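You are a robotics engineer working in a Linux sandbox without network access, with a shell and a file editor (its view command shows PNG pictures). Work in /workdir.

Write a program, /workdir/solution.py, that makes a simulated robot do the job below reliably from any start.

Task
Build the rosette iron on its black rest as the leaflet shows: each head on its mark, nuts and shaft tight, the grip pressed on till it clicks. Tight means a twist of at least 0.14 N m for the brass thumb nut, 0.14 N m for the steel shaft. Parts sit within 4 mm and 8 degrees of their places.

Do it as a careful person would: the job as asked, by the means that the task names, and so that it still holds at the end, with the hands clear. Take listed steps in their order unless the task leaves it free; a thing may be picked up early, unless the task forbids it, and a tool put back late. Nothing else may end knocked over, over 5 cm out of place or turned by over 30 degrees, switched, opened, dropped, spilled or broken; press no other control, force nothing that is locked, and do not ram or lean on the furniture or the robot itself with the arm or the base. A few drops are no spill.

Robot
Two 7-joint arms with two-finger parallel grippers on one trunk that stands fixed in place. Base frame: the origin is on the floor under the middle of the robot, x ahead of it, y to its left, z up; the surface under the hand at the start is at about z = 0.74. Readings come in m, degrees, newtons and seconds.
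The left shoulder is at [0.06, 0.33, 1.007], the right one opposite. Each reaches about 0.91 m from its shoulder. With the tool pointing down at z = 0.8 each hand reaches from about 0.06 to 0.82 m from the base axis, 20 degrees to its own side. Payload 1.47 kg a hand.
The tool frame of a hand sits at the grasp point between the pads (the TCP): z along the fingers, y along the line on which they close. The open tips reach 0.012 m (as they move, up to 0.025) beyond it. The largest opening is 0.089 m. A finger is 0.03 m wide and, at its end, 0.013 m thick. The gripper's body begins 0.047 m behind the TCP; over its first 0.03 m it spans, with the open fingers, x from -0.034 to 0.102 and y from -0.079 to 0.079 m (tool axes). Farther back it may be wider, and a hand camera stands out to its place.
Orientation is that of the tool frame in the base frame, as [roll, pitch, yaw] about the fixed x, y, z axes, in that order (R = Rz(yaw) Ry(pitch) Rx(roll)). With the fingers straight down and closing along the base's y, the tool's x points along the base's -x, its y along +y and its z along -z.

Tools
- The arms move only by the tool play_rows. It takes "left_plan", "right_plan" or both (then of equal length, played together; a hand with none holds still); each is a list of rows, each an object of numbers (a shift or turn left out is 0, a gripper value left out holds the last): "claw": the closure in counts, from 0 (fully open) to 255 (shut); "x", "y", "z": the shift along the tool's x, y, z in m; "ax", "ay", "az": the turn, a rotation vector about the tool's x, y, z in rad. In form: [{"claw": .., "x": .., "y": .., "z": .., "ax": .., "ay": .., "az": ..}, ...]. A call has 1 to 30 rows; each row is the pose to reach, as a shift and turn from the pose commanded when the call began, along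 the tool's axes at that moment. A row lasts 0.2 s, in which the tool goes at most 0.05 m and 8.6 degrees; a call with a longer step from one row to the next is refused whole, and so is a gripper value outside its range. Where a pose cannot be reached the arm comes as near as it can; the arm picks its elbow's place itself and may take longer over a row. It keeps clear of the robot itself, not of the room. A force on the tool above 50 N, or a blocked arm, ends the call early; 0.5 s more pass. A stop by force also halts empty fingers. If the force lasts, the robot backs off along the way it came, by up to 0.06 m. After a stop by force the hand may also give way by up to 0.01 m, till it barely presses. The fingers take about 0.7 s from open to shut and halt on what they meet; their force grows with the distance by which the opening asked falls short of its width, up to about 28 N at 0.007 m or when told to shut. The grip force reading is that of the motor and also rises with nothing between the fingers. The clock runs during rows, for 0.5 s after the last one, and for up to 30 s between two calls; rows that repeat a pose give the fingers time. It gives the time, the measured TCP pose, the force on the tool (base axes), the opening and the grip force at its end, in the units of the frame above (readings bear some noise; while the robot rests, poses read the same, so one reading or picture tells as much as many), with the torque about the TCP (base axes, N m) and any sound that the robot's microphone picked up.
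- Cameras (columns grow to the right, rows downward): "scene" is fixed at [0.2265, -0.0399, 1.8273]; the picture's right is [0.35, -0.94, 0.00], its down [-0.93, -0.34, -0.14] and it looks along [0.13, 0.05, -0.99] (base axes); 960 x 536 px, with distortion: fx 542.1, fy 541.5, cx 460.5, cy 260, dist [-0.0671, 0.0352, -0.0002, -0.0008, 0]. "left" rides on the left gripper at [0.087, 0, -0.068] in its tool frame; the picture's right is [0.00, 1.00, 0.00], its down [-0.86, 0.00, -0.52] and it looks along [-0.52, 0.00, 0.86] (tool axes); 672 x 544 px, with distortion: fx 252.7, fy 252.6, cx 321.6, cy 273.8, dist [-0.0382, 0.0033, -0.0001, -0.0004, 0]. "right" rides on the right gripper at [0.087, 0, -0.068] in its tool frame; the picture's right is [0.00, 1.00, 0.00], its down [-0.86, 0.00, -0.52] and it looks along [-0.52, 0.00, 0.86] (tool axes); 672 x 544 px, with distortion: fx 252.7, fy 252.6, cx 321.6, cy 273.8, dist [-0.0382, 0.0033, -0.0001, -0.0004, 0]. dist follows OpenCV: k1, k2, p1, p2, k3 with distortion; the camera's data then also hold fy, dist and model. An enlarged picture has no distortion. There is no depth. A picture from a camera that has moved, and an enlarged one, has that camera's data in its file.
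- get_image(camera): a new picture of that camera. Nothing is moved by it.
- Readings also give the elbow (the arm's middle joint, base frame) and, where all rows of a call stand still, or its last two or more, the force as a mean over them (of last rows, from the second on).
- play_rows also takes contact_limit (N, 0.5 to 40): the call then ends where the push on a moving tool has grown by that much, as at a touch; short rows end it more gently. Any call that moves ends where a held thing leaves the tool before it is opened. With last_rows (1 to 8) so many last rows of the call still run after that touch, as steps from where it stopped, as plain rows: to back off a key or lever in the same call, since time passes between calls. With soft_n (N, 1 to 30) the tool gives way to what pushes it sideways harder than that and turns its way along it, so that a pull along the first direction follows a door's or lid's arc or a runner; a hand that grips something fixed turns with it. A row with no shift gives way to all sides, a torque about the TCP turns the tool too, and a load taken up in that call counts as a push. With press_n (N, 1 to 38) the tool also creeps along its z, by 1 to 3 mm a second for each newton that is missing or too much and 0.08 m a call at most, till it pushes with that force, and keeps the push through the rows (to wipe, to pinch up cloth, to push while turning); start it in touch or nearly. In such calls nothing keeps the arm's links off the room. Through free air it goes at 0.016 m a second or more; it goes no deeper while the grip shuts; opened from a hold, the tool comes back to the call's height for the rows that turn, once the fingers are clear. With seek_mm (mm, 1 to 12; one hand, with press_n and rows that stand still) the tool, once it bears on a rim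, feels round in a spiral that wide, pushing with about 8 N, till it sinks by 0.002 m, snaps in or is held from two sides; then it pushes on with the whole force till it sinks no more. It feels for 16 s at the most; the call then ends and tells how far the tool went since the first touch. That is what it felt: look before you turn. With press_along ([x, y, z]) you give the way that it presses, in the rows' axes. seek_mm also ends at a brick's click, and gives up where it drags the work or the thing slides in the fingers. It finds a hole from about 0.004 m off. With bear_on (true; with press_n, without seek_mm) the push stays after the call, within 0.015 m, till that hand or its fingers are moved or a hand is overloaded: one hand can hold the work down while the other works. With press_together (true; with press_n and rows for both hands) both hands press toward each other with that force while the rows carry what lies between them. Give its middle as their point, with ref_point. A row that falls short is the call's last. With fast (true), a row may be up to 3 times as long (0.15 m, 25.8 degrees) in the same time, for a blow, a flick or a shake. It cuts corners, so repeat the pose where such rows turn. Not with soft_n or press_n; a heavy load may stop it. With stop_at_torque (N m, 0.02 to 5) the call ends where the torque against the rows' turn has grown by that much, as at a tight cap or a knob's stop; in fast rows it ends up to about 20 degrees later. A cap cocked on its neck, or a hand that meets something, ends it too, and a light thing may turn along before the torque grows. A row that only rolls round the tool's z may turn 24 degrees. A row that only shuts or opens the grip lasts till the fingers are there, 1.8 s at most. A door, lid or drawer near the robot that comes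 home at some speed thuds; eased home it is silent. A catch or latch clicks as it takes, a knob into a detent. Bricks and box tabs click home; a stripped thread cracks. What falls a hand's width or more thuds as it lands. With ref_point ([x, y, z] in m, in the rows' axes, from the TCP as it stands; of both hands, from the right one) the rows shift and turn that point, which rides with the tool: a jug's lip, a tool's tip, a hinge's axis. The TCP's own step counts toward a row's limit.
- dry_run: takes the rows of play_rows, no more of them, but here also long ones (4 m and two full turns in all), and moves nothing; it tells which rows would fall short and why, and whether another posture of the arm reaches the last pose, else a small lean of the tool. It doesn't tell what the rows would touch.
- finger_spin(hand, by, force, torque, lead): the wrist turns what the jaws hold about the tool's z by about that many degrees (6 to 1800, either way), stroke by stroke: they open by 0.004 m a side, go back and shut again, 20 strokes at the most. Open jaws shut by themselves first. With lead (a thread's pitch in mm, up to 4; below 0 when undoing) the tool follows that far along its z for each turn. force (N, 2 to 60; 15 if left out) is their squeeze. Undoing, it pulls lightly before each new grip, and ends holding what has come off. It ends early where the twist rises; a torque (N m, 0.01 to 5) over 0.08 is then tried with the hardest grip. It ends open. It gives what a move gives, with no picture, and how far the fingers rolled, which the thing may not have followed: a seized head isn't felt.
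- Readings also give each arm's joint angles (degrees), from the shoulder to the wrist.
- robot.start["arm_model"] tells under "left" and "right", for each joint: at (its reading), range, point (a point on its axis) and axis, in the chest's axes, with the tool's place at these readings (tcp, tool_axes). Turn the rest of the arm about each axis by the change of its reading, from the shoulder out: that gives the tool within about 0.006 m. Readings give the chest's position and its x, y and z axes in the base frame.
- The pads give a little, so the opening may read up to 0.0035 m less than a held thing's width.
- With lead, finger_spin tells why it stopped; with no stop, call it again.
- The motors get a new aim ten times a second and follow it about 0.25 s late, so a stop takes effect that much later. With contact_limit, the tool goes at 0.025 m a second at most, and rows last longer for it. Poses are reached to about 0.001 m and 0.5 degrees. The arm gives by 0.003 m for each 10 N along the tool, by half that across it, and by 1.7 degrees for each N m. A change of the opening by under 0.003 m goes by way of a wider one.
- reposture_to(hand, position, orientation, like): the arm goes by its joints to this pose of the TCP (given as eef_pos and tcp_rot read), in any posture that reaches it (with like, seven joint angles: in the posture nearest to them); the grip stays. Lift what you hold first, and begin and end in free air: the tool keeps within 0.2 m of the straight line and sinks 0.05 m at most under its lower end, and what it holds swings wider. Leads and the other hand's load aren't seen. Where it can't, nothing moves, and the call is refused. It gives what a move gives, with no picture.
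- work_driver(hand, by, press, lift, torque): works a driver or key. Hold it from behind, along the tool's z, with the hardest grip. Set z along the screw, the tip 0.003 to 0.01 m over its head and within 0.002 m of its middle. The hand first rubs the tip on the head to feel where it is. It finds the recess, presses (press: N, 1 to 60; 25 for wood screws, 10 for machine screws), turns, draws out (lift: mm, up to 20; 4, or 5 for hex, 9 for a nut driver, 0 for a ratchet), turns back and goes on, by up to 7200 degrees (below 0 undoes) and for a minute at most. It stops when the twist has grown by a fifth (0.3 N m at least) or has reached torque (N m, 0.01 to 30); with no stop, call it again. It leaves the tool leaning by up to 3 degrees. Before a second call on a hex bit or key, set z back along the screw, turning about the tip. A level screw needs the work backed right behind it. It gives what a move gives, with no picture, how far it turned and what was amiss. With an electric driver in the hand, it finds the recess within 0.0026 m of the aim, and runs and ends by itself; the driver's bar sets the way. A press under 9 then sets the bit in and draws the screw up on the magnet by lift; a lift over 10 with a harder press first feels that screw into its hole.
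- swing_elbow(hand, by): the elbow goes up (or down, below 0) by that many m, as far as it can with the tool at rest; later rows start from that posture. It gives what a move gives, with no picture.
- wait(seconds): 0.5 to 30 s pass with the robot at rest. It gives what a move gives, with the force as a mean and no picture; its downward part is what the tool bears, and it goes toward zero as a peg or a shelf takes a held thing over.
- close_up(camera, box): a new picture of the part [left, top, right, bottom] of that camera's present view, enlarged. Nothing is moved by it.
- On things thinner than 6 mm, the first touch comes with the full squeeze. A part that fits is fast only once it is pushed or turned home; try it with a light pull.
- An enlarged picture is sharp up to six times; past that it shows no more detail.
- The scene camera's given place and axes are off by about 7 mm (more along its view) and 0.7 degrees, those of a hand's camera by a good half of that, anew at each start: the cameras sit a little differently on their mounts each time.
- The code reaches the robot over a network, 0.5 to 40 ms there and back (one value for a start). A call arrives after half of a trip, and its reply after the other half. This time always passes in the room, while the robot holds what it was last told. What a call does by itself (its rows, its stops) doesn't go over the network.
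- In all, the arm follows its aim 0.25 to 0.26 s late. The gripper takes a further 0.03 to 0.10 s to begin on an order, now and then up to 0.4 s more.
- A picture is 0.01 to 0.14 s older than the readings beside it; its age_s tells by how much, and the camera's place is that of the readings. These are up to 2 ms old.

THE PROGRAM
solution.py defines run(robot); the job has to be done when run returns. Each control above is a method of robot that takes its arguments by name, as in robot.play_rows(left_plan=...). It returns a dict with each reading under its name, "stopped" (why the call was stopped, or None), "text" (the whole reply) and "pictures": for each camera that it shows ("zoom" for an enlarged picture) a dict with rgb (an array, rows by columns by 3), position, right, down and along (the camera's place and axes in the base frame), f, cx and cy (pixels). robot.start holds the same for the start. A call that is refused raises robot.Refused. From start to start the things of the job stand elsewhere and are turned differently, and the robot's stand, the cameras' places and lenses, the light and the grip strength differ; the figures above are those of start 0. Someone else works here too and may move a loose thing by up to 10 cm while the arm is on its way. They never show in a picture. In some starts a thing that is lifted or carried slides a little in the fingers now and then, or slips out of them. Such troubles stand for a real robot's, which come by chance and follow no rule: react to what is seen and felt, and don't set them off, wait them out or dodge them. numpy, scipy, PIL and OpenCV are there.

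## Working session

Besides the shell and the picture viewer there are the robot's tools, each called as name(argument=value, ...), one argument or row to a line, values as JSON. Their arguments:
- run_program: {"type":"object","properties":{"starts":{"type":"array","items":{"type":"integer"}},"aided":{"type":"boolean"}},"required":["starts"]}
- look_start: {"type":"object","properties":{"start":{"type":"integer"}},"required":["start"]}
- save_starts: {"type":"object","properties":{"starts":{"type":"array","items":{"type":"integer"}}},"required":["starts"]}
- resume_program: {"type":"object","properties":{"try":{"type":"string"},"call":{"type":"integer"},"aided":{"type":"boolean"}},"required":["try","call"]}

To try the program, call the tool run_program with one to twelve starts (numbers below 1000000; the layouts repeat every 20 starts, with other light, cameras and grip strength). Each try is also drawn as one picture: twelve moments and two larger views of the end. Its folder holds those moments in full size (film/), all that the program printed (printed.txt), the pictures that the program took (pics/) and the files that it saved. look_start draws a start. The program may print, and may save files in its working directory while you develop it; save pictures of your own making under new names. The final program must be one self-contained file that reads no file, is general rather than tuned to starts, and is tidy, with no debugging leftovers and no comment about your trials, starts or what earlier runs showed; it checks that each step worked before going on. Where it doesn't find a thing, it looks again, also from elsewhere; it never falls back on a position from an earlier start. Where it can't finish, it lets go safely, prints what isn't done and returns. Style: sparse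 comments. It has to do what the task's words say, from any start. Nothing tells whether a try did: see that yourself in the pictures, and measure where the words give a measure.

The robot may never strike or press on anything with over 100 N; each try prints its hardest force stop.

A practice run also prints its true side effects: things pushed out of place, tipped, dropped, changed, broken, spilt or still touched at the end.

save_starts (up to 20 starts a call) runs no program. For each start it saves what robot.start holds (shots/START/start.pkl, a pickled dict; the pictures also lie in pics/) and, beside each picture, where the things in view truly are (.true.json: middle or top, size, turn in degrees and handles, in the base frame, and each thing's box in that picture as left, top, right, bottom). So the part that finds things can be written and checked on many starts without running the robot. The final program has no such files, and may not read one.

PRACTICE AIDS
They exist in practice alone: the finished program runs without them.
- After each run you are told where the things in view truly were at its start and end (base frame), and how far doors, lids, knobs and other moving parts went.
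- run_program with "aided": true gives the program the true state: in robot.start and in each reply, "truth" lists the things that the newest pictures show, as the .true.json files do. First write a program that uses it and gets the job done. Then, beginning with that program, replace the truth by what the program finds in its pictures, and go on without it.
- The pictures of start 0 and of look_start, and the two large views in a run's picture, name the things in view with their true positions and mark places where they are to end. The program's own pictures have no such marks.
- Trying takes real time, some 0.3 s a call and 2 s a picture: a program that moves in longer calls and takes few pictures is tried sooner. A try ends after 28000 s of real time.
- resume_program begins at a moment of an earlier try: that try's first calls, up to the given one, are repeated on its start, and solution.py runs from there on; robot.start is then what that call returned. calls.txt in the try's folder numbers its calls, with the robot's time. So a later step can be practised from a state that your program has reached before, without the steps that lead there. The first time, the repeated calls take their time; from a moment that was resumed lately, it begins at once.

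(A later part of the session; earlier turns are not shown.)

```bash
cd /workdir && cp final_034.py solution.py && timeout 100 tools/tr.sh 035_start142 640 680 | cut -c1-220; cat src/g_hands.py
```

```text
[640 1299] r 3 [565.7 -33.3 814.7] [179.6, 0.2, 30.2] F [0.6, 0.1, 0.8] Mz 0.01 gap 0.063 q [8, 35, 26, 98, -20, 52, 13] 
[641 1302] r 13 {'cl': 4} [565.4 -31.1 763.8] [180.0, 0.3, 30.2] F [0.1, 0.3, 0.5] Mz 0.0 gap 0.063 q [10, 41, 24, 98, -22, 46, 14] 
[642 1304] r 1 [565.4 -31. 764. ] [-179.8, 0.0, 30.2] F [-0.1, -0.5, 0.0] Mz 0.01 gap 0.0554 q [10, 40, 24, 98, -22, 46, 14] 
[642 1304] picked right guard [-9.9 0. 23.8] yaw 29.9 tilt 180.0 lean 0
[643 1308] r 13 [457.1 -0.5 964.1] [180.0, 0.0, 44.8] F [-0.9, -0.1, -1.2] Mz 0.03 gap 0.0554 q [7, 11, 35, 106, -7, 65, 0] 
[644 1309] r 3 [457.1 -0.5 964.1] [180.0, 0.0, 44.8] F [-0.7, 1.3, -1.0] Mz 0.03 gap 0.0554 q [7, 11, 35, 106, -7, 65, 0] 
[645 1310] r 3 [456.4 -2.7 966.4] [180.0, 0.0, 44.8] F [-0.7, -0.2, -0.3] Mz -0.05 gap 0.0554 q [7, 10, 35, 107, -6, 65, -1] 
[646 1310] prior [-9.9 0. 23.8] yaw 29.9 tilt 180.0
[646 1310] hold guard [-10.1 0.4 24.3] yaw 29.9 tilt 179.9 score 1.54 ERR [0. 0.2 0.3] tyaw -0.0 ttilt 0
[646 1310] locate shaft True [448.4 -10.5 812.9] yaw -0.0 tilt 0.0 score 0.38 ERR [-0.6 -0.5 -0.1] tyaw -0.0 ttilt 0
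[646 1310] insert at [448.4 -10.5 860.9] yaw 15.0 tilt 0.0
[647 1312] r 3 [455.1 -2.9 966.1] [180.0, 0.0, 44.8] F [0.1, -0.4, 0.1] Mz 0.01 gap 0.0554 q [6, 10, 35, 107, -6, 65, -1] 
[648 1316] r 22 {'cl': 3} [455.1 -3.6 923. ] [180.0, 0.0, 44.9] F [1.2, 0.0, -0.2] Mz 0.01 gap 0.0554 q [7, 13, 35, 111, -8, 58, 1] 
[649 1320] r 21 {'cl': 3} [454.8 -3.5 894.6] [179.9, 0.0, 44.8] F [2.6, -0.1, -1.4] Mz 0.0 gap 0.0554 q [5, 15, 37, 114, -11, 54, 3] stop 16 : TOUCH got
[650 1322] r 8 {'cl': 4} [455.1 -3.5 885. ] [180.0, 0.0, 44.9] F [1.1, -0.2, -0.2] Mz -0.01 gap 0.0554 q [5, 16, 37, 114, -12, 53, 3] stop 8 : TOUCH got
[650 1322] inserted guard -0.2
[651 1323] r 1 [453.5 -3.7 885.1] [180.0, 0.0, 44.9] F [0.3, -0.5, 0.8] Mz -0.03 gap 0.0678 q [5, 16, 37, 114, -12, 53, 3] 
[651 1323] released guard [448.2 -10.9 860.7] yaw 15.0 tilt 0.1 lean 0
[652 1325] r 4 [452.9 -4.8 919.5] [180.0, 0.0, 44.9] F [-0.1, 1.1, 0.1] Mz 0.02 gap 0.0678 q [4, 13, 38, 112, -9, 58, 1] 
[653 1326] r 3 [452.9 -4.8 919.4] [180.0, 0.0, 44.9] F [0.2, 0.4, -0.4] Mz 0.01 gap 0.0678 q [4, 13, 38, 112, -9, 58, 1] 
[654 1327] r 3 [454.8 -1.7 918.8] [180.0, 0.0, 44.9] F [0.2, 0.2, -0.1] Mz -0.03 gap 0.0678 q [5, 14, 38, 112, -10, 58, 2] 
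[655 1327] sits True guard [-0.6 0.1 0.1] yaw -0.0 tilt 0.1 ERR [-0.2 -0.5 -0. ] tyaw 0.0 ttilt 0
[655 1327] DONE guard cpu 171
[655 1327] STEP place grip
[656 1331] r 16 [ 423.8 -490.3 1037.1] [-180.0, 0.2, 0.2] F [0.1, 0.3, 0.1] Mz -0.01 gap 0.0678 q [-24, -16, 0, 122, 0, 74, -24] 
[657 1332] r 3 [ 423.9 -490. 1037.1] [179.9, 0.2, 0.2] F [-0.5, 0.0, 1.3] Mz 0.01 gap 0.0678 q [-24, -16, 0, 122, 0, 74, -24] 
[658 1333] r 3 [ 420.5 -491.8 1040.5] [180.0, 0.2, -0.2] F [-0.6, 0.0, 0.9] Mz 0.01 gap 0.0678 q [-24, -16, 0, 121, 0, 75, -24] 
[659 1336] l 10 [561. 56.6 988.9] [-179.8, -0.2, -34.9] F [-0.3, -0.1, 0.1] Mz 0.0 gap 0.0626 q [16, 19, 15, 89, -5, 72, -3] 
[660 1336] stock None 0 grip 0.594 0.035 t1 1.47
[661 1340] l 7 [595.5 33.3 865.9] [-179.0, 0.8, -33.8] F [-0.1, 0.0, 0.9] Mz -0.02 gap 0.0479 q [19, 34, 13, 87, -10, 60, 1] 
[662 1341] l 3 [595.5 33.3 866.1] [-179.0, 0.7, -33.8] F [0.0, 0.3, 0.4] Mz -0.04 gap 0.0479 q [19, 34, 13, 87, -10, 60, 1] 
[663 1341] measure grip [594.4 33.6 741.7] yaw -3.4 tilt 0.0 score 0.48 ERR [-0.6 -0.4 1.7] tyaw 0.0 ttilt 0
[664 1343] l 3 [593.9 34.1 861.7] [-179.9, 0.0, -33.3] F [-0.1, -0.6, 0.6] Mz -0.02 gap 0.0479 q [18, 34, 13, 89, -9, 58, 1] 
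[665 1346] l 14 {'cl': 4} [595.6 34. 805.8] [-179.8, 0.0, -33.3] F [-0.1, 0.0, 0.5] Mz 0.0 gap 0.0479 q [19, 38, 12, 91, -10, 52, 2] 
[666 1347] l 1 [595.3 33.5 806.6] [-179.8, 0.0, -33.3] F [0.4, 1.3, -0.7] Mz -0.01 gap 0.026 q [19, 38, 12, 91, -10, 52, 2] 
[666 1347] picked left grip [-0.8 0.6 64.9] yaw -29.9 tilt 180.0 lean 0
[667 1350] l 12 [ 450.2 -9.4 1014.1] [-179.9, -0.1, -44.8] F [0.3, 0.4, 0.0] Mz 0.0 gap 0.026 q [22, 8, 20, 100, -3, 72, -2] 
[668 1350] prior [-0.8 0.6 64.9] yaw -29.9 tilt 180.0
[668 1350] hold grip [-0.4 0.5 66.4] yaw -29.9 tilt 179.2 score 1.18 ERR [-1.1 0.6 0.6] tyaw 0.0 ttilt 0
[668 1350] locate shaft False [448.4 -10.5 812.9] yaw -0.0 tilt 0.0 score 0.15 ERR [-0.6 -0.5 -0.1] tyaw -0.0 ttilt 0
[668 1350] insert at [448.4 -10.5 871.9] yaw -15.0 tilt 0.0
[669 1352] l 3 [ 450.3 -10.5 1014. ] [179.9, 0.6, -44.8] F [0.2, 0.1, -0.2] Mz -0.03 gap 0.026 q [22, 9, 21, 99, -3, 73, -1] 
[670 1357] l 21 {'cl': 3} [449.5 -11.5 972.9] [179.9, 0.6, -44.8] F [-0.1, -0.6, 0.3] Mz 0.0 gap 0.026 q [22, 10, 20, 104, -4, 67, -1] 
[671 1361] l 20 {'cl': 3} [449.3 -11.5 939.6] [179.9, 0.6, -44.8] F [-0.1, -0.1, 1.0] Mz 0.02 gap 0.026 q [22, 12, 20, 108, -4, 62, 0] stop 19 : TOUCH got
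[671 1361] inserted grip 1.3
[672 1362] l 1 [449.3 -11.5 939.5] [179.9, 0.6, -44.8] F [0.2, 0.7, -0.6] Mz -0.01 gap 0.0395 q [22, 12, 20, 108, -4, 62, 0] 
[672 1362] released grip [448.1 -11.2 873.2] yaw -14.9 tilt 0.2 lean 1
[673 1364] l 5 [ 449.5 -10.5 1003.2] [-180.0, 0.6, -44.8] F [0.2, -0.4, 0.2] Mz 0.02 gap 0.0395 q [22, 9, 21, 101, -3, 72, -1] 
[674 1364] sits True grip [-0.5 -0.1 1.7] yaw 0.1 tilt 0.7 ERR [-0.5 0.9 0.6] tyaw -0.0 ttilt 0
[674 1364] DONE grip cpu 174
[674 1364] STEP press_grip grip
[675 1365] l 3 [ 448.9 -9.7 1011.9] [-180.0, 0.1, -44.8] F [0.1, 0.5, 0.4] Mz -0.03 gap 0.0395 q [22, 8, 21, 100, -3, 72, -1] 
[676 1366] l 1 [ 448.9 -9.7 1011.9] [-180.0, 0.1, -44.8] F [0.6, -0.5, 0.4] Mz -0.02 gap 0.0001 q [22, 8, 21, 100, -3, 72, -1] 
[677 1372] l 25 {'cl': 6} [448.6 -11. 986.9] [-180.0, 0.2, -44.8] F [-0.5, -0.4, 1.0] Mz 0.01 gap 0.0001 q [22, 9, 21, 103, -3, 68, -1] 
[678 1375] l 25 {'cl': 6} [449. -11.6 980.3] [-179.9, 0.2, -44.8] F [0.5, 1.2, 1.2] Mz -0.05 gap 0.0001 q [22, 9, 21, 104, -4, 67, -1] heard: snap | stop 12 : TOUCH got
[679 1377] l 5 [ 448. -12. 1018.2] [-180.0, 0.1, -44.8] F [0.3, -0.1, -0.7] Mz 0.03 gap 0.0001 q [22, 8, 21, 99, -3, 73, -1] 
[680 1378] l 3 [ 447.9 -12. 1018.1] [-180.0, 0.1, -44.8] F [0.3, -0.3, 0.1] Mz -0.01 gap 0.0001 q [22, 8, 21, 99, -3, 73, -1] 


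# ---------------------------------------------------------------- handling parts

BACK_OFF = Pose([0, 0, -0.08])


def grasp(kind, yaw, lean=0):
    """The tool's pose in the frame of the part that it is to hold."""
    part = PARTS[kind]
    return pointing_down(UP * part.pinch * MM, yaw, lean) * Pose(UP * (part.depth * MM - finger_tip(part.width * MM)))


def levelled(pose):
    """The nearest pose that is upright or upside down."""
    way = UP * np.sign(pose.R[2, 2])
    return Pose(pose.p, turn(np.cross(pose.R[:, 2], way)) @ pose.R)


def askew(hold):
    return 180 - hold.tilt


def releases(kind, hold):
    """(cost, tool pose) of letting a part go over the origin at each lean: upright, or else as it lies best."""
    part, shape = PARTS[kind], SHAPES[kind]
    hull, cloud = hand_hull(part.width * MM + 0.012, part.width * MM), hold.out(shape.cloud[::3])
    margin = np.where(hull[:, 2] > 0.015, 1.5 * MM, 6 * MM)
    square = np.arctan2(hold.R[0, 2], -hold.R[2, 2]) / DEG
    options = []
    for lean in wrap(square + np.arange(0, 360, 4)):
        if abs(lean) < 72:
            tool = pointing_down([0, 0, 0], 0, lean)
            foot, held = (cloud @ tool.R[2]).min(), tool * hold
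            drop, tilt = max(foot - (hull @ tool.R[2] - margin).min(), 0), held.tilt
            if tilt < part.stands:
                cost = tilt / 3
            elif tilt < part.overturns:
                cost = 75 + max(tilt - part.lies, (part.lies - tilt) * shape.height / 0.05) / 2
            else:
                cost = 160 + (180 - tilt) / 4
            tool.p -= [*held.out([0, 0, shape.height / 2])[:2], foot - drop]
            options.append((cost + (drop / MM) ** 2 / 8 * (1 + 4 * (part.stands < 10)) + lean ** 2 / 500, tool))
    return options


@cache
def righting(kind, lean):
    """The cost of the best release after a grasp at this lean."""
    return min(cost for cost, _ in releases(kind, grasp(kind, 0, lean).inverse()))


class Handler(Cell):
    def fetch(self, kind, seat):
        """Takes a part of this kind so that it can be brought to the seat; stands it up or nearer first."""
        for _ in range(7):
            arm, thing = min(product(self.arms, self.candidates(kind)), key=lambda pair: self.effort(*pair, seat))
            self.take_turn(arm)
            self.examine(arm, thing, seat)
            try:
                self.pick(arm, thing, seat)
            except NoRoom:
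                self.make_room(arm, thing, seat)
                continue
            if askew(arm.load.pose) < 28 and self.spare(arm, seat.p) > 0:
                with suppress(NoRoom):
                    self.placing(arm, seat)
                    return arm
            self.bench.shunned.append(thing.middle)
            self.set_down(arm, seat)
        raise Trouble(f'the {kind} could not be taken upright')

    def spare(self, arm, place):
        """The arm's reach to spare over a place, less a safe distance from the other hand."""
        reach = arm.spare_reach(pointing_down([*place[:2], place[2] + 0.12], 0))
        return min(reach - 0.015, self.leeway(arm, place) - 0.27)

    def effort(self, arm, thing, seat):
        here, there = self.spare(arm, thing.pose.p), self.spare(arm, seat.p)
        return (2 * (here < 0) - 20 * min(here, 0) + (there < 0) - 3 * min(here, there, 0.08) + 0.1 * arm.parked
                + thing.pose.tilt / 100 + 1.5 * thing.failures.count(arm.hand) - 0.5 * min(thing.score, 1.5)
                - 5 * self.bench.on_rest(thing.middle) * (len(thing.failures) < 2))

    def plan_grasp(self, arm, thing, seat, slack=0.0):
        """The grasp with room for the fingers that is most nearly square; in a tight place, a narrow one."""
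        part, pose = PARTS[thing.kind], thing.pose.raised(slack)
        hull = hand_hull(thing.opening, part.width * MM)
        tips = hull[hull[:, 2] > 0.015]
        zs = np.arange(part.pinch - 12, part.pinch + 12, 0.5) * MM
        band = np.outer(zs[np.interp(zs, *thing.shape.profile.T, left=0, right=0) > (part.width / 2 - 0.4) * MM], UP)
        floor, reach = thing.lowest + slack + MM, finger_tip(part.width * MM) - (1.5 if thing.hemmed_in else 2.5) * MM
        tips_crowding, body_crowding = (self.bench.crowding(points, thing) for points in (tips, BODY))

        def make(option):
            square, offset = option
            hand = Pose(square.out(offset), square.R)
            tool, (x, _, z) = pose * hand, hand.into(band).T
            covered = np.count_nonzero((np.abs(x) < 14 * MM) & (z < reach))
            if covered > 6 and tool.out(tips)[:, 2].min() > floor and tips_crowding(tool) < CLASH:
                cloud = hand.into(thing.shape.cloud)
                if not any(inside_hand(cloud, gap).any() for gap in ((part.width + 3) * MM, thing.opening)):
                    above, midway = self.short_of(tool, thing), tool * Pose([0, 0, -0.025])
                    clear = max(body_crowding(above), tips_crowding(midway)) < CLASH
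                    return tool if clear and arm.spare_reach(above) > 0.008 else None
            return None

        try:
            return self.choose(arm, self.grasps(arm, thing, seat), hull, thing, make)
        except NoRoom:
            if thing.hemmed_in:
                raise
        thing.hemmed_in = True
        return self.plan_grasp(arm, thing, seat, slack)

    def grasps(self, arm, thing, seat):
        """(cost, (grasp, offset from it)) of the ways to take a part as it lies."""
        kind, pose = thing.kind, thing.pose
        yaws = np.arange(0, 360, 90 if kind == 'cross' else 15)
        if kind != 'cross' and abs(pose.tilt - 90) < 74:
            uphill = np.arctan2(pose.R[2, 1], pose.R[2, 0]) / DEG
            yaws = uphill + (yaws if kind == 'nut' and abs(pose.tilt - 90) > 50 else np.array([0, 180]))
        tried = [tool.R[:, 1] for tool in self.bench.bad_grasps if thing.covers(tool.p, 0.02)]
        offsets = list(product((0, -4, 4, -7, 7, -10, 10, -12, 12), (0, 0.2, 0.4, 0.6, 0.8)))
        for yaw, lean in product(yaws, range(-180, 180, 6)):
            square = grasp(kind, yaw, lean)
            tool = pose * square
            if tool.tilt > 117:
                cost = righting(kind, lean) + min(abs(lean), 30) / 3 + 8 * (lean != 0) + (180 - tool.tilt) ** 2 / 300
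                cost += 40 * (abs(tool.R[2, 1]) + sum((tool.R[:, 1] @ way) ** 2 for way in tried))
                if thing.shape.period == 360 and pose.tilt < 30:
                    cost += 40 * (abs(arm.twist(seat * grasp(kind, yaw))) > 140)
                dear = 1.8 if tool.tilt > 160 else 0.8
                for shift, lift in offsets:
                    offset = shift * MM, 0, -lift * PARTS[kind].depth * MM
                    yield cost + dear * abs(shift) + 12 * lift, (square, offset)

    def short_of(self, tool, thing):
        """The pose from which the fingers go in."""
        top = max(thing.pose.out(thing.shape.cloud)[:, 2].max() + 0.01, BENCH + 0.05)
        lowest = tool.out([[-0.015, 0, 0.025], [0.015, 0, 0.025], [0.114, 0, -0.05]])[:, 2].min()
        return tool * Pose([0, 0, (top - lowest) / tool.R[2, 2]])

    def examine(self, arm, thing, seat):
        """Measures a loose part in a picture from above and one from where the fingers would go in."""
        part, yaw = PARTS[thing.kind], split_turn(arm.aim.R)[0]
        thing.failures.append(arm.hand)
        with suppress(NoRoom):
            yaw = split_turn(self.plan_grasp(arm, thing, seat, 0.005).R)[0]
        wide = self.look_over(arm, thing.middle, 0.27, yaw)
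        self.take_stock(wide)
        if thing in self.bench.loose:
            try:
                above = self.short_of(self.plan_grasp(arm, thing, seat, 0.005), thing)
                self.travel(arm, above, gap=thing.opening)
            except NoRoom:
                self.look_over(arm, thing.middle, 0.22, yaw + 120)
            pose, score = self.measure([wide, arm.look(thing.bounds(0.012))], thing)
            if score > (0.65 if self.bench.on_rest(thing.middle, 0.02) else 0.85) * part.least:
                floor = POCKETS if thing.kind == 'nut' and self.bench.on_rest(pose.p) else BENCH
                thing.pose = pose.raised(max(floor - Thing(thing.kind, pose).lowest, 0))
                return
        self.bench.doubt(thing)
        self.look_for(arm, thing.kind, [thing.middle])
        raise Trouble(f'the {thing.kind} is not where it was')

    def measure(self, views, thing):
        """Fits a loose part to two views; a nut or the guard may lie any way up."""
        kind, shape = thing.kind, thing.shape
        shifts = lattice(np.eye(3), 7.5, 7.5, 7.5, step=1.5 * MM)
        if self.bench.on_rest(thing.middle):
            sight = unit(views[0].eye.p - thing.middle)
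            shifts = np.vstack([shifts + far * sight for far in np.arange(0, 0.07, 0.012)])
        guesses = [[thing.pose]]
        if kind in ('nut', 'guard'):
            tilts = (PARTS[kind].lies, *PARTS[kind].falls) if kind == 'nut' else ()
            groups = [[R] for R in shape.attitudes((0, 180), 360)]
            groups += [shape.attitudes([tilt], 20) for tilt in tilts if tilt < 180]
            guesses += [[Pose(thing.middle, R) * Pose(-UP * shape.height / 2) for R in group] for group in groups]
        elif thing.pose.tilt > 30:
            hinge = unit(np.cross(UP, thing.pose.R[:, 2]))
            lying = turn(hinge * (PARTS[kind].lies - thing.pose.tilt) * DEG) @ thing.pose.R
            guesses.append([Pose(thing.middle, lying) * Pose(-UP * shape.height / 2)])
        found = []
        for poses in guesses:
            starts = poses[:1] + scan(views, shape, poses, shifts, 2 if len(poses) == 1 else 4, 0.7)
            pose, score = best_fit(views, shape, starts, (4, 4, 4, 8, 8, 8), keep=2)
            slant = 90 - abs(pose.tilt - 90)
            if slant >= (10 if kind == 'nut' else 2):
                found.append((pose, score))
            if slant < 10:
                found.append(fit(views, shape, levelled(pose), (2, 2, 2, 0.01, 0.01, 3), blurs=(0.7, 0.5, 0.35, 0.22)))
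        expected = 180 * any(thing.covers(place, 0.01) for place in self.bench.overturned)
        bias = 0.04 if kind == 'nut' else 0.015
        return max(found, key=lambda pair: pair[1] + bias * (abs(pair[0].tilt - expected) < 1))

    def pick(self, arm, thing, seat):
        part = PARTS[thing.kind]
        tool = self.plan_grasp(arm, thing, seat)
        above = self.short_of(tool, thing)
        if not self.go_near(arm, above, thing.opening):
            if fit([arm.look(thing.bounds(0.012))], thing.shape, thing.pose, (1, 1, 1, 2, 2, 2))[1] < 0.6 * part.least:
                raise Trouble(f'the {thing.kind} has moved')
        if arm.touch(tool, 4, 4 * MM):
            if np.linalg.norm(arm.pose.p - tool.p) > 2 * MM:
                self.bench.bad_grasps.append(tool)
                arm.move(above, step=0.02)
                raise Trouble(f'the fingers met something beside the {thing.kind}')
            arm.move(arm.aim.raised(1.5 * MM), settle=0)
        arm.grip()
        if abs(arm.gap - part.width * MM) > 3.5 * MM:
            self.bench.bad_grasps.append(tool)
            arm.grip(thing.opening)
            arm.move(above, step=0.02)
            self.bench.doubt(thing)
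            self.look_for(arm, thing.kind, [thing.middle])
            raise Trouble(f'the fingers missed the {thing.kind}')
        hold = arm.pose.inverse() * thing.pose
        pinch = hold.out(UP * part.pinch * MM)
        R = turn(np.cross(hold.R[:, 2], unit(hold.R[:, 2] * [1, 0, 1]))) @ hold.R
        self.bench.loose = [other for other in self.bench.loose
                            if other is not thing and (other.kind != thing.kind or part.count > 1)]
        arm.load = Thing(thing.kind, Pose([pinch[0], arm.jaws[1], pinch[2]], R) * Pose(-UP * part.pinch * MM))
        arm.source = thing.middle

    def make_room(self, arm, thing, seat):
        """Pushes a part out of a tight place, or else takes its nearest neighbour away."""
        neighbours = [other for other in self.bench.loose if other is not thing and other.covers(thing.middle, 0.1)]
        if len(thing.failures) % 4 or not neighbours:
            with suppress(NoRoom):
                return self.push(arm, thing, *self.plan_push(arm, thing))
        if not neighbours:
            raise NoRoom(f'the {arm.hand} hand cannot get at the {thing.kind}')
        other = min(neighbours, key=lambda other: np.hypot(*(other.middle - thing.middle)[:2]) - other.shape.height / 2)
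        self.examine(arm, other, seat)
        self.pick(arm, other, seat)
        self.bench.shunned += [other.middle, thing.middle]
        self.set_down(arm, seat)

    def plan_push(self, arm, thing, length=0.045):
        """Where the shut fingers start, just behind the part or else on top of it, and where they end."""
        hull, cloud = hand_hull(0, 0), thing.pose.out(thing.shape.cloud[::3])
        room, crowding = self.bench.elbow_room(thing), self.bench.crowding(hull, thing)
        top, options, ends = cloud[:, 2].max() - thing.lowest + 2 * MM, [], {}
        rises = [rise for rise in (2 * MM, 7 * MM, 15 * MM) if rise < top - 6 * MM] + [top] * (thing.kind == 'nut')
        for heading in range(0, 360, 15):
            way = np.r_[polar(1, heading * DEG), 0]
            free = [self.bench.grid.read(room, cloud + share * length * way) for share in (0.2, 0.5, 1, 1.3)]
            rubbing = np.mean(np.array(free) == 0)
            if rubbing > 0.04:
                continue
            for swing, lean, rise in product(range(0, 360, 45), (0, 20, 40), rises):
                tool = pointing_down([0, 0, 0], heading + swing, lean)
                hand = tool.out(hull)
                foot = hand[hand[:, 2] < hand[:, 2].min() + 3 * MM]
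                tool.p += (thing.middle - foot.mean(0)) * [1, 1, 0] + UP * (thing.lowest + rise - hand[:, 2].min())
                if rise < top:
                    low = tool.out(hull[hand[:, 2] < hand[:, 2].min() + top - rise])
                    tool.p -= way * ((low @ way).max() - (cloud @ way).min() + 3 * MM)
                else:
                    tool.p += way * max(np.ptp(foot @ way) / 2 - 4 * MM, 0)
                cost = 2000 * (max(0.05 - np.min(free[2:]), 0) + rubbing) + rise / MM + lean / 4 + 6 * (swing % 90 > 0)
                options.append((cost, (tool, way * (length + 3 * MM), rise == top)))

        def make(option):
            tool, shift, on_top = option
            ends[tool] = Pose(tool.p + shift, tool.R), on_top
            passing = [tool.raised(0.02), Pose(tool.p + shift / 2, tool.R), ends[tool][0]]
            return tool if all(crowding(pose) < CLASH and arm.spare_reach(pose) > 0.01 for pose in passing) else None
        start = self.choose(arm, options, hull, thing, make)
        return start, *ends[start]

    def push(self, arm, thing, start, end, on_top):
        self.travel(arm, start.raised(0.06), gap=0.0)
        felt = arm.touch(start.raised(-0.012 * on_top), 3, 4 * MM)
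        if felt == on_top or abs(arm.pose.p[2] - start.p[2]) < 2 * MM:
            arm.move(arm.aim.raised(-MM if on_top else MM), settle=0)
            arm.touch(Pose([*end.p[:2], arm.aim.p[2]], end.R), 10, 4 * MM)
        back = 3 * MM * (UP if on_top else unit(start.p - end.p))
        arm.move(Pose(arm.aim.p + back, end.R), Pose(arm.aim.p + back + 0.06 * UP, end.R), step=0.02)
        self.bench.loose.remove(thing)
        self.look_for(arm, thing.kind, [thing.middle + end.p - start.p])
        for other in self.bench.loose:
            if other.kind == thing.kind and other.covers(thing.middle, 0.06):
                other.failures = thing.failures

    def go_near(self, arm, tool, gap=None):
        """Straight to a pose if it is close by, else by way of free air; tells whether it was close."""
        near = distances([tool.p], [arm.aim.p])[0, 0] < 0.015 and angle_between(tool, arm.aim) < 20
        if near:
            arm.move(tool, gap=gap)
        else:
            self.travel(arm, tool, gap)
        return near

    def placing(self, arm, seat):
        """The seat, turned by the part's symmetry to suit the wrist."""
        hold, width = arm.load.pose, PARTS[arm.load.kind].width * MM
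        clear = seat.raised(4 * MM)
        options = [(0, clear.spun(yaw) * hold.inverse()) for yaw in range(0, 360, arm.load.shape.period or 15)]
        return (self.choose(arm, options, hand_hull(width + 0.012, width)) * hold).raised(-4 * MM)

    def present(self, arm, seat, height, around):
        """Brings the load over its seat and takes a picture of both."""
        self.go_near(arm, (seat * arm.load.pose.inverse()).raised(height))
        held = Thing(arm.load.kind, arm.pose * arm.load.pose)
        view = arm.look(np.vstack([held.bounds(8 * MM), held.bounds(0) - self.sag(arm) * UP, around]))
        self.check_hold(arm, view)
        return view

    def by_thin_end(self, arm):
        return arm.gap < (PARTS[arm.load.kind].width - 4) * MM

    def sag(self, arm):
        """How far below its known place the load may hang."""
        return max(0.025, arm.load.slide * self.by_thin_end(arm))

    def check_hold(self, arm, view):
        """Finds how the load lies in the fingers; it may have slid and swung about the pads."""
        load, part, axes = arm.load, PARTS[arm.load.kind], view.tool.R
        taken = view.tool * load.pose
        pose, score = fit([view], load.shape, taken, (0.8, 0.5, 0.4, 0.5, 0.7, 2), axes)
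        sunk, sunk_score = fit([view], load.shape, taken, (0.6, 0.5, 4, 0.5, 0.7, 2), levelled(view.tool).R)
        if sunk.p[2] < taken.p[2] - 1.5 * MM and sunk_score > 0.94 * score:
            pose, score = sunk, sunk_score
        pinch = Pose(load.pose.out(UP * part.pinch * MM))
        swung = [view.tool * pinch * Pose([0, 0, 0], turn([0, pitch * DEG, 0])) * pinch.inverse() * load.pose
                 for pitch in range(-24, 25, 4)]
        slide = (load.slide / MM / 2 + 3) if self.by_thin_end(arm) else min(load.shape.height / MM / 2, 18)
        shifts = lattice(axes, 5 + slide * abs(axes[2, 0]), 0, slide + 3) - slide * MM * UP
        starts = scan([view], load.shape, swung, shifts, 5)
        slid, slid_score = best_fit([view], load.shape, starts, (3, 0.5, 3, 0.5, 4, 2), axes)
        if slid_score > 1.15 * score + 0.02:
            pose, score = slid, slid_score
        load.score = score / part.least
        if load.score < 0.6:
            raise Trouble(f'the {load.kind} does not lie in the fingers as it was taken')
        load.pose = view.tool.inverse() * pose
        if askew(load.pose) < 10:
            arm.jaws[1] += 0.5 * (load.pose.out(UP * part.pinch * MM)[1] - arm.jaws[1])

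    def insert(self, arm, seat, joint, nudges):
        """Lowers the load onto its mate; gives the height over the seat that it got to."""
        hold = arm.load.pose
        for nudge in nudges:
            tool = Pose(seat.p + [*nudge, 0], seat.R) * hold.inverse()
            arm.move(tool.raised(max(arm.aim.p[2] - tool.p[2], joint.entry + 3 * MM)))
            for limit in (3, 4, 5):
                arm.touch(tool.raised(joint.low - 2 * MM), limit, 2 * MM)
                height = (arm.pose * hold).p[2] - seat.p[2]
                if height < joint.high or arm.reading('wrist_force')[2] > 2 and height > joint.entry - 2.5 * MM:
                    break
            if height < joint.high:
                break
            arm.move(tool.raised(max(height, joint.entry) + 3 * MM), step=0.02, settle=0)
        return height

    def let_go(self, arm):
        thing, arm.load = Thing(arm.load.kind, arm.pose * arm.load.pose), None
        arm.grip(PARTS[thing.kind].width * MM + 0.012)
        return thing

    def withdraw(self, arm, thing):
        away = self.short_of(arm.aim, thing) * Pose([0, 0, -0.012])
        back = arm.aim.into(away.p)[2]
        if back < BACK_OFF.p[2] and arm.aim.tilt < 135:
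            away = arm.aim * BACK_OFF
        if back < 0:
            arm.move(self.lifted(arm, away, 0), step=0.025)

    def plan_set_down(self, arm, seat):
        """The tool's pose for letting the load go at a free place; if not upright, where it can be taken aslant."""
        load, part = arm.load, PARTS[arm.load.kind]
        takers = [other for other in self.arms if self.spare(other, seat.p) > 0]
        hull = hand_hull(part.width * MM + 0.012, part.width * MM)
        crowding = self.bench.crowding(hull)

        def allowed(place):
            far = distances([place], [arm.shoulder])[0, 0] > 0.36
            return far and self.spare(arm, place) > 0.01 and any(self.spare(other, place) > 0.01 for other in takers)

        def make(option):
            spot, swing, tool = option
            tool = upright(spot, arm.bearing(spot) + swing) * tool
            held = tool * load.pose
            again = pointing_down(spot + 0.042 * UP, np.arctan2(held.R[1, 2], held.R[0, 2]) / DEG, -30)
            if held.tilt > part.stands and (abs(arm.twist(again)) > 125 or arm.spare_reach(again) < 0.045
                                            or crowding(again) > CLASH or arm.posture(again) is None):
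                return None
            away = tool * BACK_OFF
            if arm.spare_reach(away) < 0.005 or crowding(away) > CLASH:
                return None
            return None if tool.tilt < 150 and arm.posture(away) is None else tool

        spots = self.bench.free_spots(arm.aim.p, max(load.shape.reach, load.shape.height / 3), allowed)
        options = [(cost + k / 2, (spot, swing, tool)) for (cost, tool), (k, spot), swing
                   in product(releases(load.kind, load.pose), enumerate(spots), range(-150, 151, 30))]
        return self.choose(arm, options, hull, make=make)

    def set_down(self, arm, seat):
        load = arm.load
        clear = max(0.05, load.slide + 0.02)
        for _ in range(3):
            tool, hold = self.plan_set_down(arm, seat), load.pose
            self.travel(arm, tool.raised(clear), beyond=[tool, tool * BACK_OFF])
            bounds = Thing(load.kind, arm.pose * hold).bounds(0.02)
            with suppress(Trouble):
                self.check_hold(arm, arm.look(np.vstack([bounds, bounds - self.sag(arm) * UP])))
            if angle_between(load.pose, hold) < 3:
                break
        arm.touch(tool.raised(-0.008), 3, 2 * MM)
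        if load.score > 0.6 and Thing(load.kind, arm.pose * load.pose).lowest > self.bench.level(tool.p) + 0.012:
            self.bench.shunned.append(tool.p)
            load.score = 0
            arm.move(tool.raised(clear), step=0.02)
            raise Trouble(f'something is in the way of the {load.kind}')
        thing = self.let_go(arm)
        self.bench.overturned = [thing.middle] * bool(thing.pose.tilt > PARTS[thing.kind].overturns)
        if thing.pose.tilt < 5:
            self.bench.loose.append(Thing(thing.kind, levelled(thing.pose)))
        self.withdraw(arm, thing)
        if thing.pose.tilt >= 5:
            self.look_for(arm, thing.kind, [thing.middle])
```

```bash
cd /workdir && cat src/f_cell.py; wc -l src/*.py; ls runs/035_start142 | head -20
```

```text
# ---------------------------------------------------------------- looking round

# how many, least match; in mm: height of the pinch, reach of the tips beyond it, opening before, width;
# tilts in degrees: up to which it drops onto its foot, at which it lies, from which it overturns, others after a fall
Part = namedtuple('Part', 'count least pinch depth opening width stands lies overturns falls')
PARTS = {'cross': Part(1, 0.35, 11, 4.7, 40, 20, 60, 150, 181, (15,)),
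         **{kind: Part(1, 0.38, 32, 12, 36, 12, 33, 112, 181, (15, 127)) for kind in HEADS},
         'guard': Part(1, 0.36, 5, 3.3, 76, 56, 76, 90, 92, (20, 180, 160)),
         'grip': Part(1, 0.29, 58, 18, 48, 27, 5, 87, 181, (70, 105)),
         'shaft': Part(1, 0.32, 47, 9.3, 36, 13, 7, 95, 181, (78, 110)),
         'nut': Part(4, 0.26, 6, 4, 36, 21, 55, 90, 102, (25, 45, 135, 155, 180))}

# where along its axis a fallen part catches the eye, and how far from there it is sought, in mm
ANCHORS = {**dict.fromkeys(HEADS, ([7], 22)), 'cross': ([15], 54), 'guard': ([5], 14), 'grip': ([42], 14),
           'shaft': (range(14, 90, 14), 8)}


class Cell:
    """The two arms, and what they have seen of the bench."""

    def __init__(self, robot):
        self.robot = robot
        self.arms = [Arm(robot, hand) for hand in ('left', 'right')]
        self.bench = None

    def set_up(self):
        for arm in self.arms:
            arm.reposture(pointing_down([0.44, arm.pose.p[1] + 0.08 * arm.side, 1.04], 90 * arm.side))
        self.bench = Bench(self.spot_rest())
        for arm, away in zip(self.arms, (0.34, -0.48)):
            arm.home = pointing_down([0.42, self.bench.rest.p[1] + away, 1.04], 0)
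            arm.wall = self.bench.high[1] - 5 * MM
        for arm in self.arms[::-1]:
            self.take_turn(arm)
            self.set_camera(arm)
            for place in self.beat(arm):
                self.take_stock(self.look_over(arm, place, 0.35, -80 * arm.side))
        self.bench.rest = self.arms[0].rest

    def spot_rest(self):
        for shift in (0, -0.06, 0.12):
            for arm in self.arms:
                arm.move(Pose(arm.aim.p + [shift, 0, 0], arm.aim.R))
                rest = find_rest(arm.look(arm.aim.out(lattice(np.eye(3), 300, 300, 0, step=0.3) + [-0.1, 0, 0.3])))
                if rest is not None:
                    return rest
        raise Trouble('the rest was not found')

    def set_camera(self, arm):
        rest, views = self.bench.rest, []
        yaw = arm.bearing(rest.p)
        corners = rest.out(lattice(np.eye(3), 80, 80, 0, step=0.08))
        for swing, lean, ahead, aside, height in ((-80, 0, 0, 0, 0.13), (-40, 0, 0, 0.1, 0.2), (0, 0, -0.07, 0, 0.26),
                                                  (0, 22, -0.03, 0, 0.17), (40, 0, 0, -0.1, 0.2), (80, 0, 0, 0, 0.13)):
            tool = pointing_down(rest.p + height * UP, yaw - swing * arm.side, lean)
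            tool = Pose(tool.out([ahead, -aside * arm.side, 0]), tool.R)
            while arm.spare_reach(tool) < 0.02:
                tool.p -= 0.01 * unit((tool.p - arm.shoulder) * [1, 1, 0])
            self.travel(arm, tool, gap=0.088)
            views.append(arm.look(corners))
        arm.mount, arm.rest, _ = calibrate(views)

    def beat(self, arm, shift=0.0):
        """Places from over which an arm sees its side of the bench."""
        return [self.bench.rest.p + [dx - 0.04 + shift, (dy + shift) * arm.side, 0]
                for dx, dy in ((0, 0.09), (0.2, 0.09), (0.2, 0.33), (0, 0.33))]

    def other(self, arm):
        return self.arms[arm is self.arms[0]]

    def park(self, arm):
        if not arm.parked:
            self.travel(arm, arm.home)

    def take_turn(self, arm):
        self.park(self.other(arm))

    def leeway(self, arm, points):
        """How far these points keep to the arm's side of the other hand's home."""
        return (arm.side * (np.atleast_2d(points)[:, 1] - self.other(arm).home.p[1])).min()

    def free_arm(self, arm):
        """Gives an arm that could not go on more room, and brings it home by whatever way is open."""
        other = self.other(arm)
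        if other.parked:
            with suppress(Trouble):
                other.move(Pose(other.home.p + [-0.04, 0.03 * other.side, 0.12], other.home.R))
        for way in (UP, -arm.aim.R[:, 2], unit(arm.home.p - arm.aim.p), UP):
            if arm.aim.p[2] < BENCH + 0.26:
                arm.touch(Pose(arm.aim.p + 0.08 * way, arm.aim.R), 6, 4 * MM)
                arm.take_aim_from_readings()
        try:
            self.park(arm)
        except Trouble:
            if arm.aim.p[2] < self.bench.headroom([arm.aim], arm.load) + 0.04:
                raise
            arm.reposture(arm.home)
        arm.balked = other.balked = False

    def lifted(self, arm, pose, z):
        pose = pose.raised(max(z - pose.p[2], 0))
        for _ in range(12):
            if arm.spare_reach(pose) < 0.008:
                pose.p -= 0.004 * unit((pose.p - arm.shoulder) * [1, 1, 0])
        return pose

    def travel(self, arm, goal, gap=None, beyond=()):
        """Up, across and down; by the joints where the elbow would not follow, there or to the poses beyond."""
        poses, arm.bound_for = [arm.aim, *arm.path([goal])], goal
        z = self.bench.headroom(poses, arm.load)
        way = [self.lifted(arm, pose, z) for pose in (arm.aim, goal) if pose.p[2] < z - MM] + [goal]
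        if arm.load and not any(self.bench.lacks(kind) for kind in set(PARTS) - {'nut', 'guard', arm.load.kind}):
            way = [self.lifted(arm, pose, 0) for pose in self.bench.skim(poses, arm.load)] + [goal]
        if not arm.follows(arm.path([*way, *beyond])):
            if arm.aim.p[2] < z + 0.04:
                arm.move(self.lifted(arm, arm.aim, z + 0.045), settle=0)
            arm.reposture(self.lifted(arm, goal, z + 0.045))
            way = [goal]
        arm.move(*way, gap=gap)

    def choose(self, arm, options, hull, without=None, make=lambda tool: tool):
        """The best of (cost, tool pose, or what make turns into one) that is in reach and has room."""
        crowding, best = self.bench.crowding(hull, without), (CLASH, None)
        for cost, option in sorted(options, key=lambda option: option[0]):
            if cost >= best[0]:
                break
            tool = make(option)
            if (tool is not None and abs(arm.twist(tool)) < 155 and arm.spare_reach(tool) > 0.008
                    and self.leeway(arm, tool.out([[0, 0, 0], [0, 0, -0.3]])) > 0.2):
                cost += abs(arm.twist(tool)) / 100 + abs(arm.twist(tool) - arm.twist(arm.aim)) / 80 + crowding(tool)
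                cost += 8 * arm.dislike(tool)
                if cost < best[0] and arm.posture(tool) is not None:
                    best = cost, tool
        if best[1] is None:
            raise NoRoom(f'the {arm.hand} hand has no room or reach there')
        return best[1]

    def look_over(self, arm, place, distance, yaw):
        """A wide picture from above, with the hand near this yaw."""
        back = Pose(np.array([0.17 * distance, 0, -distance]) - arm.camera.p)
        options = []
        for swing, lean, share in product(range(-180, 180, 20), (0, 12, 24, -12), (0, 0.25, 0.5)):
            tool = pointing_down(place + share * (arm.home.p - place) * [1, 1, 0], yaw + swing, lean) * back
            cramped = max(0.3 - distances([tool.p], [arm.shoulder])[0, 0], 0)
            options.append((abs(swing) / 20 + abs(lean) / 3 + 100 * share + 80 * cramped, tool))
        self.travel(arm, self.choose(arm, options, hand_hull(0.089, 0.02)))
        field = lattice(np.diag([0.8, 1, 1]), 100, 100, 0, step=0.1) * distance / 0.21
        return arm.look((arm.aim * back.inverse()).out(field))

    def take_stock(self, view, lost=None):
        """Brings the list of loose parts up to date with a picture; gives the odd places if lost stays lost."""
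        bench = self.bench
        search = Search(view, bench)
        bench.note_ground(search)
        in_view = [thing for thing in bench.loose if view.sees(thing.bounds(4 * MM)).all()]
        for thing in in_view:
            spread = (2, 2, 0.01, 0.01, 0.01, 3) if thing.pose.tilt < 30 else (3, 3, 3, 4, 4, 4)
            thing.pose = fit([view], thing.shape, thing.pose, spread)[0]
            thing.score = search.belief(thing)
            if thing.score < 1:
                bench.loose.remove(thing)
        for kind in PARTS:
            if kind == 'nut':
                search.hide('brass', [t for t in bench.loose if t.kind == 'grip'] + list(bench.built.values()))
            if sum(thing.kind == kind for thing in bench.built.values()) < PARTS[kind].count:
                self.seek_standing(search, kind, False)
        for faint in in_view:
            if 0.7 < faint.score < 1 and bench.lacks(faint.kind) and not self.rivals(faint):
                bench.loose.append(faint)
        if lost is None or not bench.lacks(lost):
            return []
        search.ground |= search.on_rest
        self.seek_standing(search, lost, True)
        return self.seek_fallen(search, lost) if bench.lacks(lost) and lost != 'nut' else []

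    def seek_standing(self, search, kind, on_rest):
        view, tries = search.view, PARTS[kind].count + 1 + 2 * (kind in Search.DISCS or on_rest)
        reach = {'nut': 4, 'shaft': 11}.get(kind, 7)
        for guess in search.guesses(kind, 12):
            place = view.on_plane(view.project(guess.p), self.bench.level(guess.p))
            rivals = self.rivals(Thing(kind, guess))
            if any(rival.kind == kind for rival in rivals):
                tries -= 1
            elif tries > 0 and self.bench.on_rest(place) == on_rest and not any(rival.score > 1.25 for rival in rivals):
                tries -= 1
                starts = scan([view], SHAPES[kind], [Pose(place, guess.R)], lattice(np.eye(3), reach, reach, 0), 2)
                spread = (6, 6, 0.5, 0.01, 0.01, 6) if kind == 'nut' else (6, 6, 3, 5, 5, 6)
                self.admit(search, Thing(kind, best_fit([view], SHAPES[kind], starts, spread, keep=1)[0]))

    def seek_fallen(self, search, kind):
        view, bench, part, shape = search.view, self.bench, PARTS[kind], SHAPES[kind]
        known = bench.loose + list(bench.built.values())
        spots = search.patches(Search.DISCS[kind][0], known, 3) if kind in Search.DISCS else search.tangles(known, 4)
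        anchors, reach = ANCHORS[kind]
        attitudes = shape.attitudes((0, part.lies, *part.falls), 12 if kind in HEADS else 8)
        found = []
        for place in spots:
            poses = [bench.lay(kind, Pose([*place, 0], R) * Pose(-z * MM * UP)) for R, z in product(attitudes, anchors)]
            poses = [pose for pose in poses if not (shape.period and view.edge_on(pose))]
            starts = scan([view], shape, poses, lattice(np.eye(3), reach, reach, 0, step=2 * MM), 8, 1.0)
            thing = Thing(kind, best_fit([view], shape, starts, (6, 6, 3, 8, 8, 8))[0])
            if not (shape.period and view.edge_on(thing.pose)) and not self.rivals(thing):
                found.append(thing)
        if found:
            self.admit(search, max(found, key=search.belief))
        return spots if bench.lacks(kind) else []

    def rivals(self, thing):
        return [other for other in self.bench.loose if other.covers(thing.middle, 4 * MM)]

    def admit(self, search, thing):
        thing.score, rivals = search.belief(thing), self.rivals(thing)
        doubts = sum(other.kind == thing.kind and other.covers(thing.middle, 0.01) for other in self.bench.doubted)
        needed = max([1 + 0.3 * doubts - self.bench.leniency[thing.kind]] + [rival.score for rival in rivals])
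        if thing.score > needed and search.view.sees(thing.bounds(0)).mean() > 0.9:
            self.bench.loose = [other for other in self.bench.loose if other not in rivals] + [thing]

    def look_for(self, arm, kind, places, yaw=None):
        """Looks over these places, and over whatever is odd there, till a part of this kind turns up."""
        yaw = split_turn(arm.aim.R)[0] if yaw is None else yaw
        known, seen = sum(thing.kind == kind for thing in self.bench.loose), np.zeros((0, 2))
        queue = [(np.array([*place[:2], BENCH]), 0.34) for place in places]
        while queue and self.bench.lacks(kind) and sum(thing.kind == kind for thing in self.bench.loose) <= known:
            place, distance = queue.pop(0)
            if distances(seen, [place]).min(initial=1) > (0.1 if distance > 0.3 else 0.03):
                seen = np.vstack([seen, place[:2]])
                with suppress(NoRoom):
                    odd = self.take_stock(self.look_over(arm, place, distance, yaw), kind)
                    queue += [(np.r_[spot, BENCH], 0.24) for spot in odd[:2] if distance > 0.3]

    def candidates(self, kind):
        """The loose parts of this kind; it looks again if it knows of none."""
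        sweeps = (0.0, 80, 0.0), (-0.05, -40, 0.12), (0.07, 0, 0.22)
        for (shift, yaw, leniency), arm in product(sweeps, self.arms[::1 if kind in HEADS else -1]):
            if not any(thing.kind == kind for thing in self.bench.loose):
                self.bench.leniency = Counter({kind: leniency})
                self.take_turn(arm)
                self.look_for(arm, kind, self.beat(arm, shift), yaw * arm.side)
        self.bench.leniency.clear()
        found = [thing for thing in self.bench.loose if thing.kind == kind]
        if not found:
            self.bench.doubted.clear()
            raise Lost(f'the {kind} was not found')
        return found
   237 src/a_shapes.py
   174 src/b_vision.py
   264 src/c_find.py
   283 src/d_arm.py
   197 src/e_bench.py
   246 src/f_cell.py
   422 src/g_hands.py
   334 src/h_job.py
    82 src/z_dev.py
  2239 total
calls.txt
film
film.png
pics
printed.txt
solution.py
trace.txt
views.pkl
```

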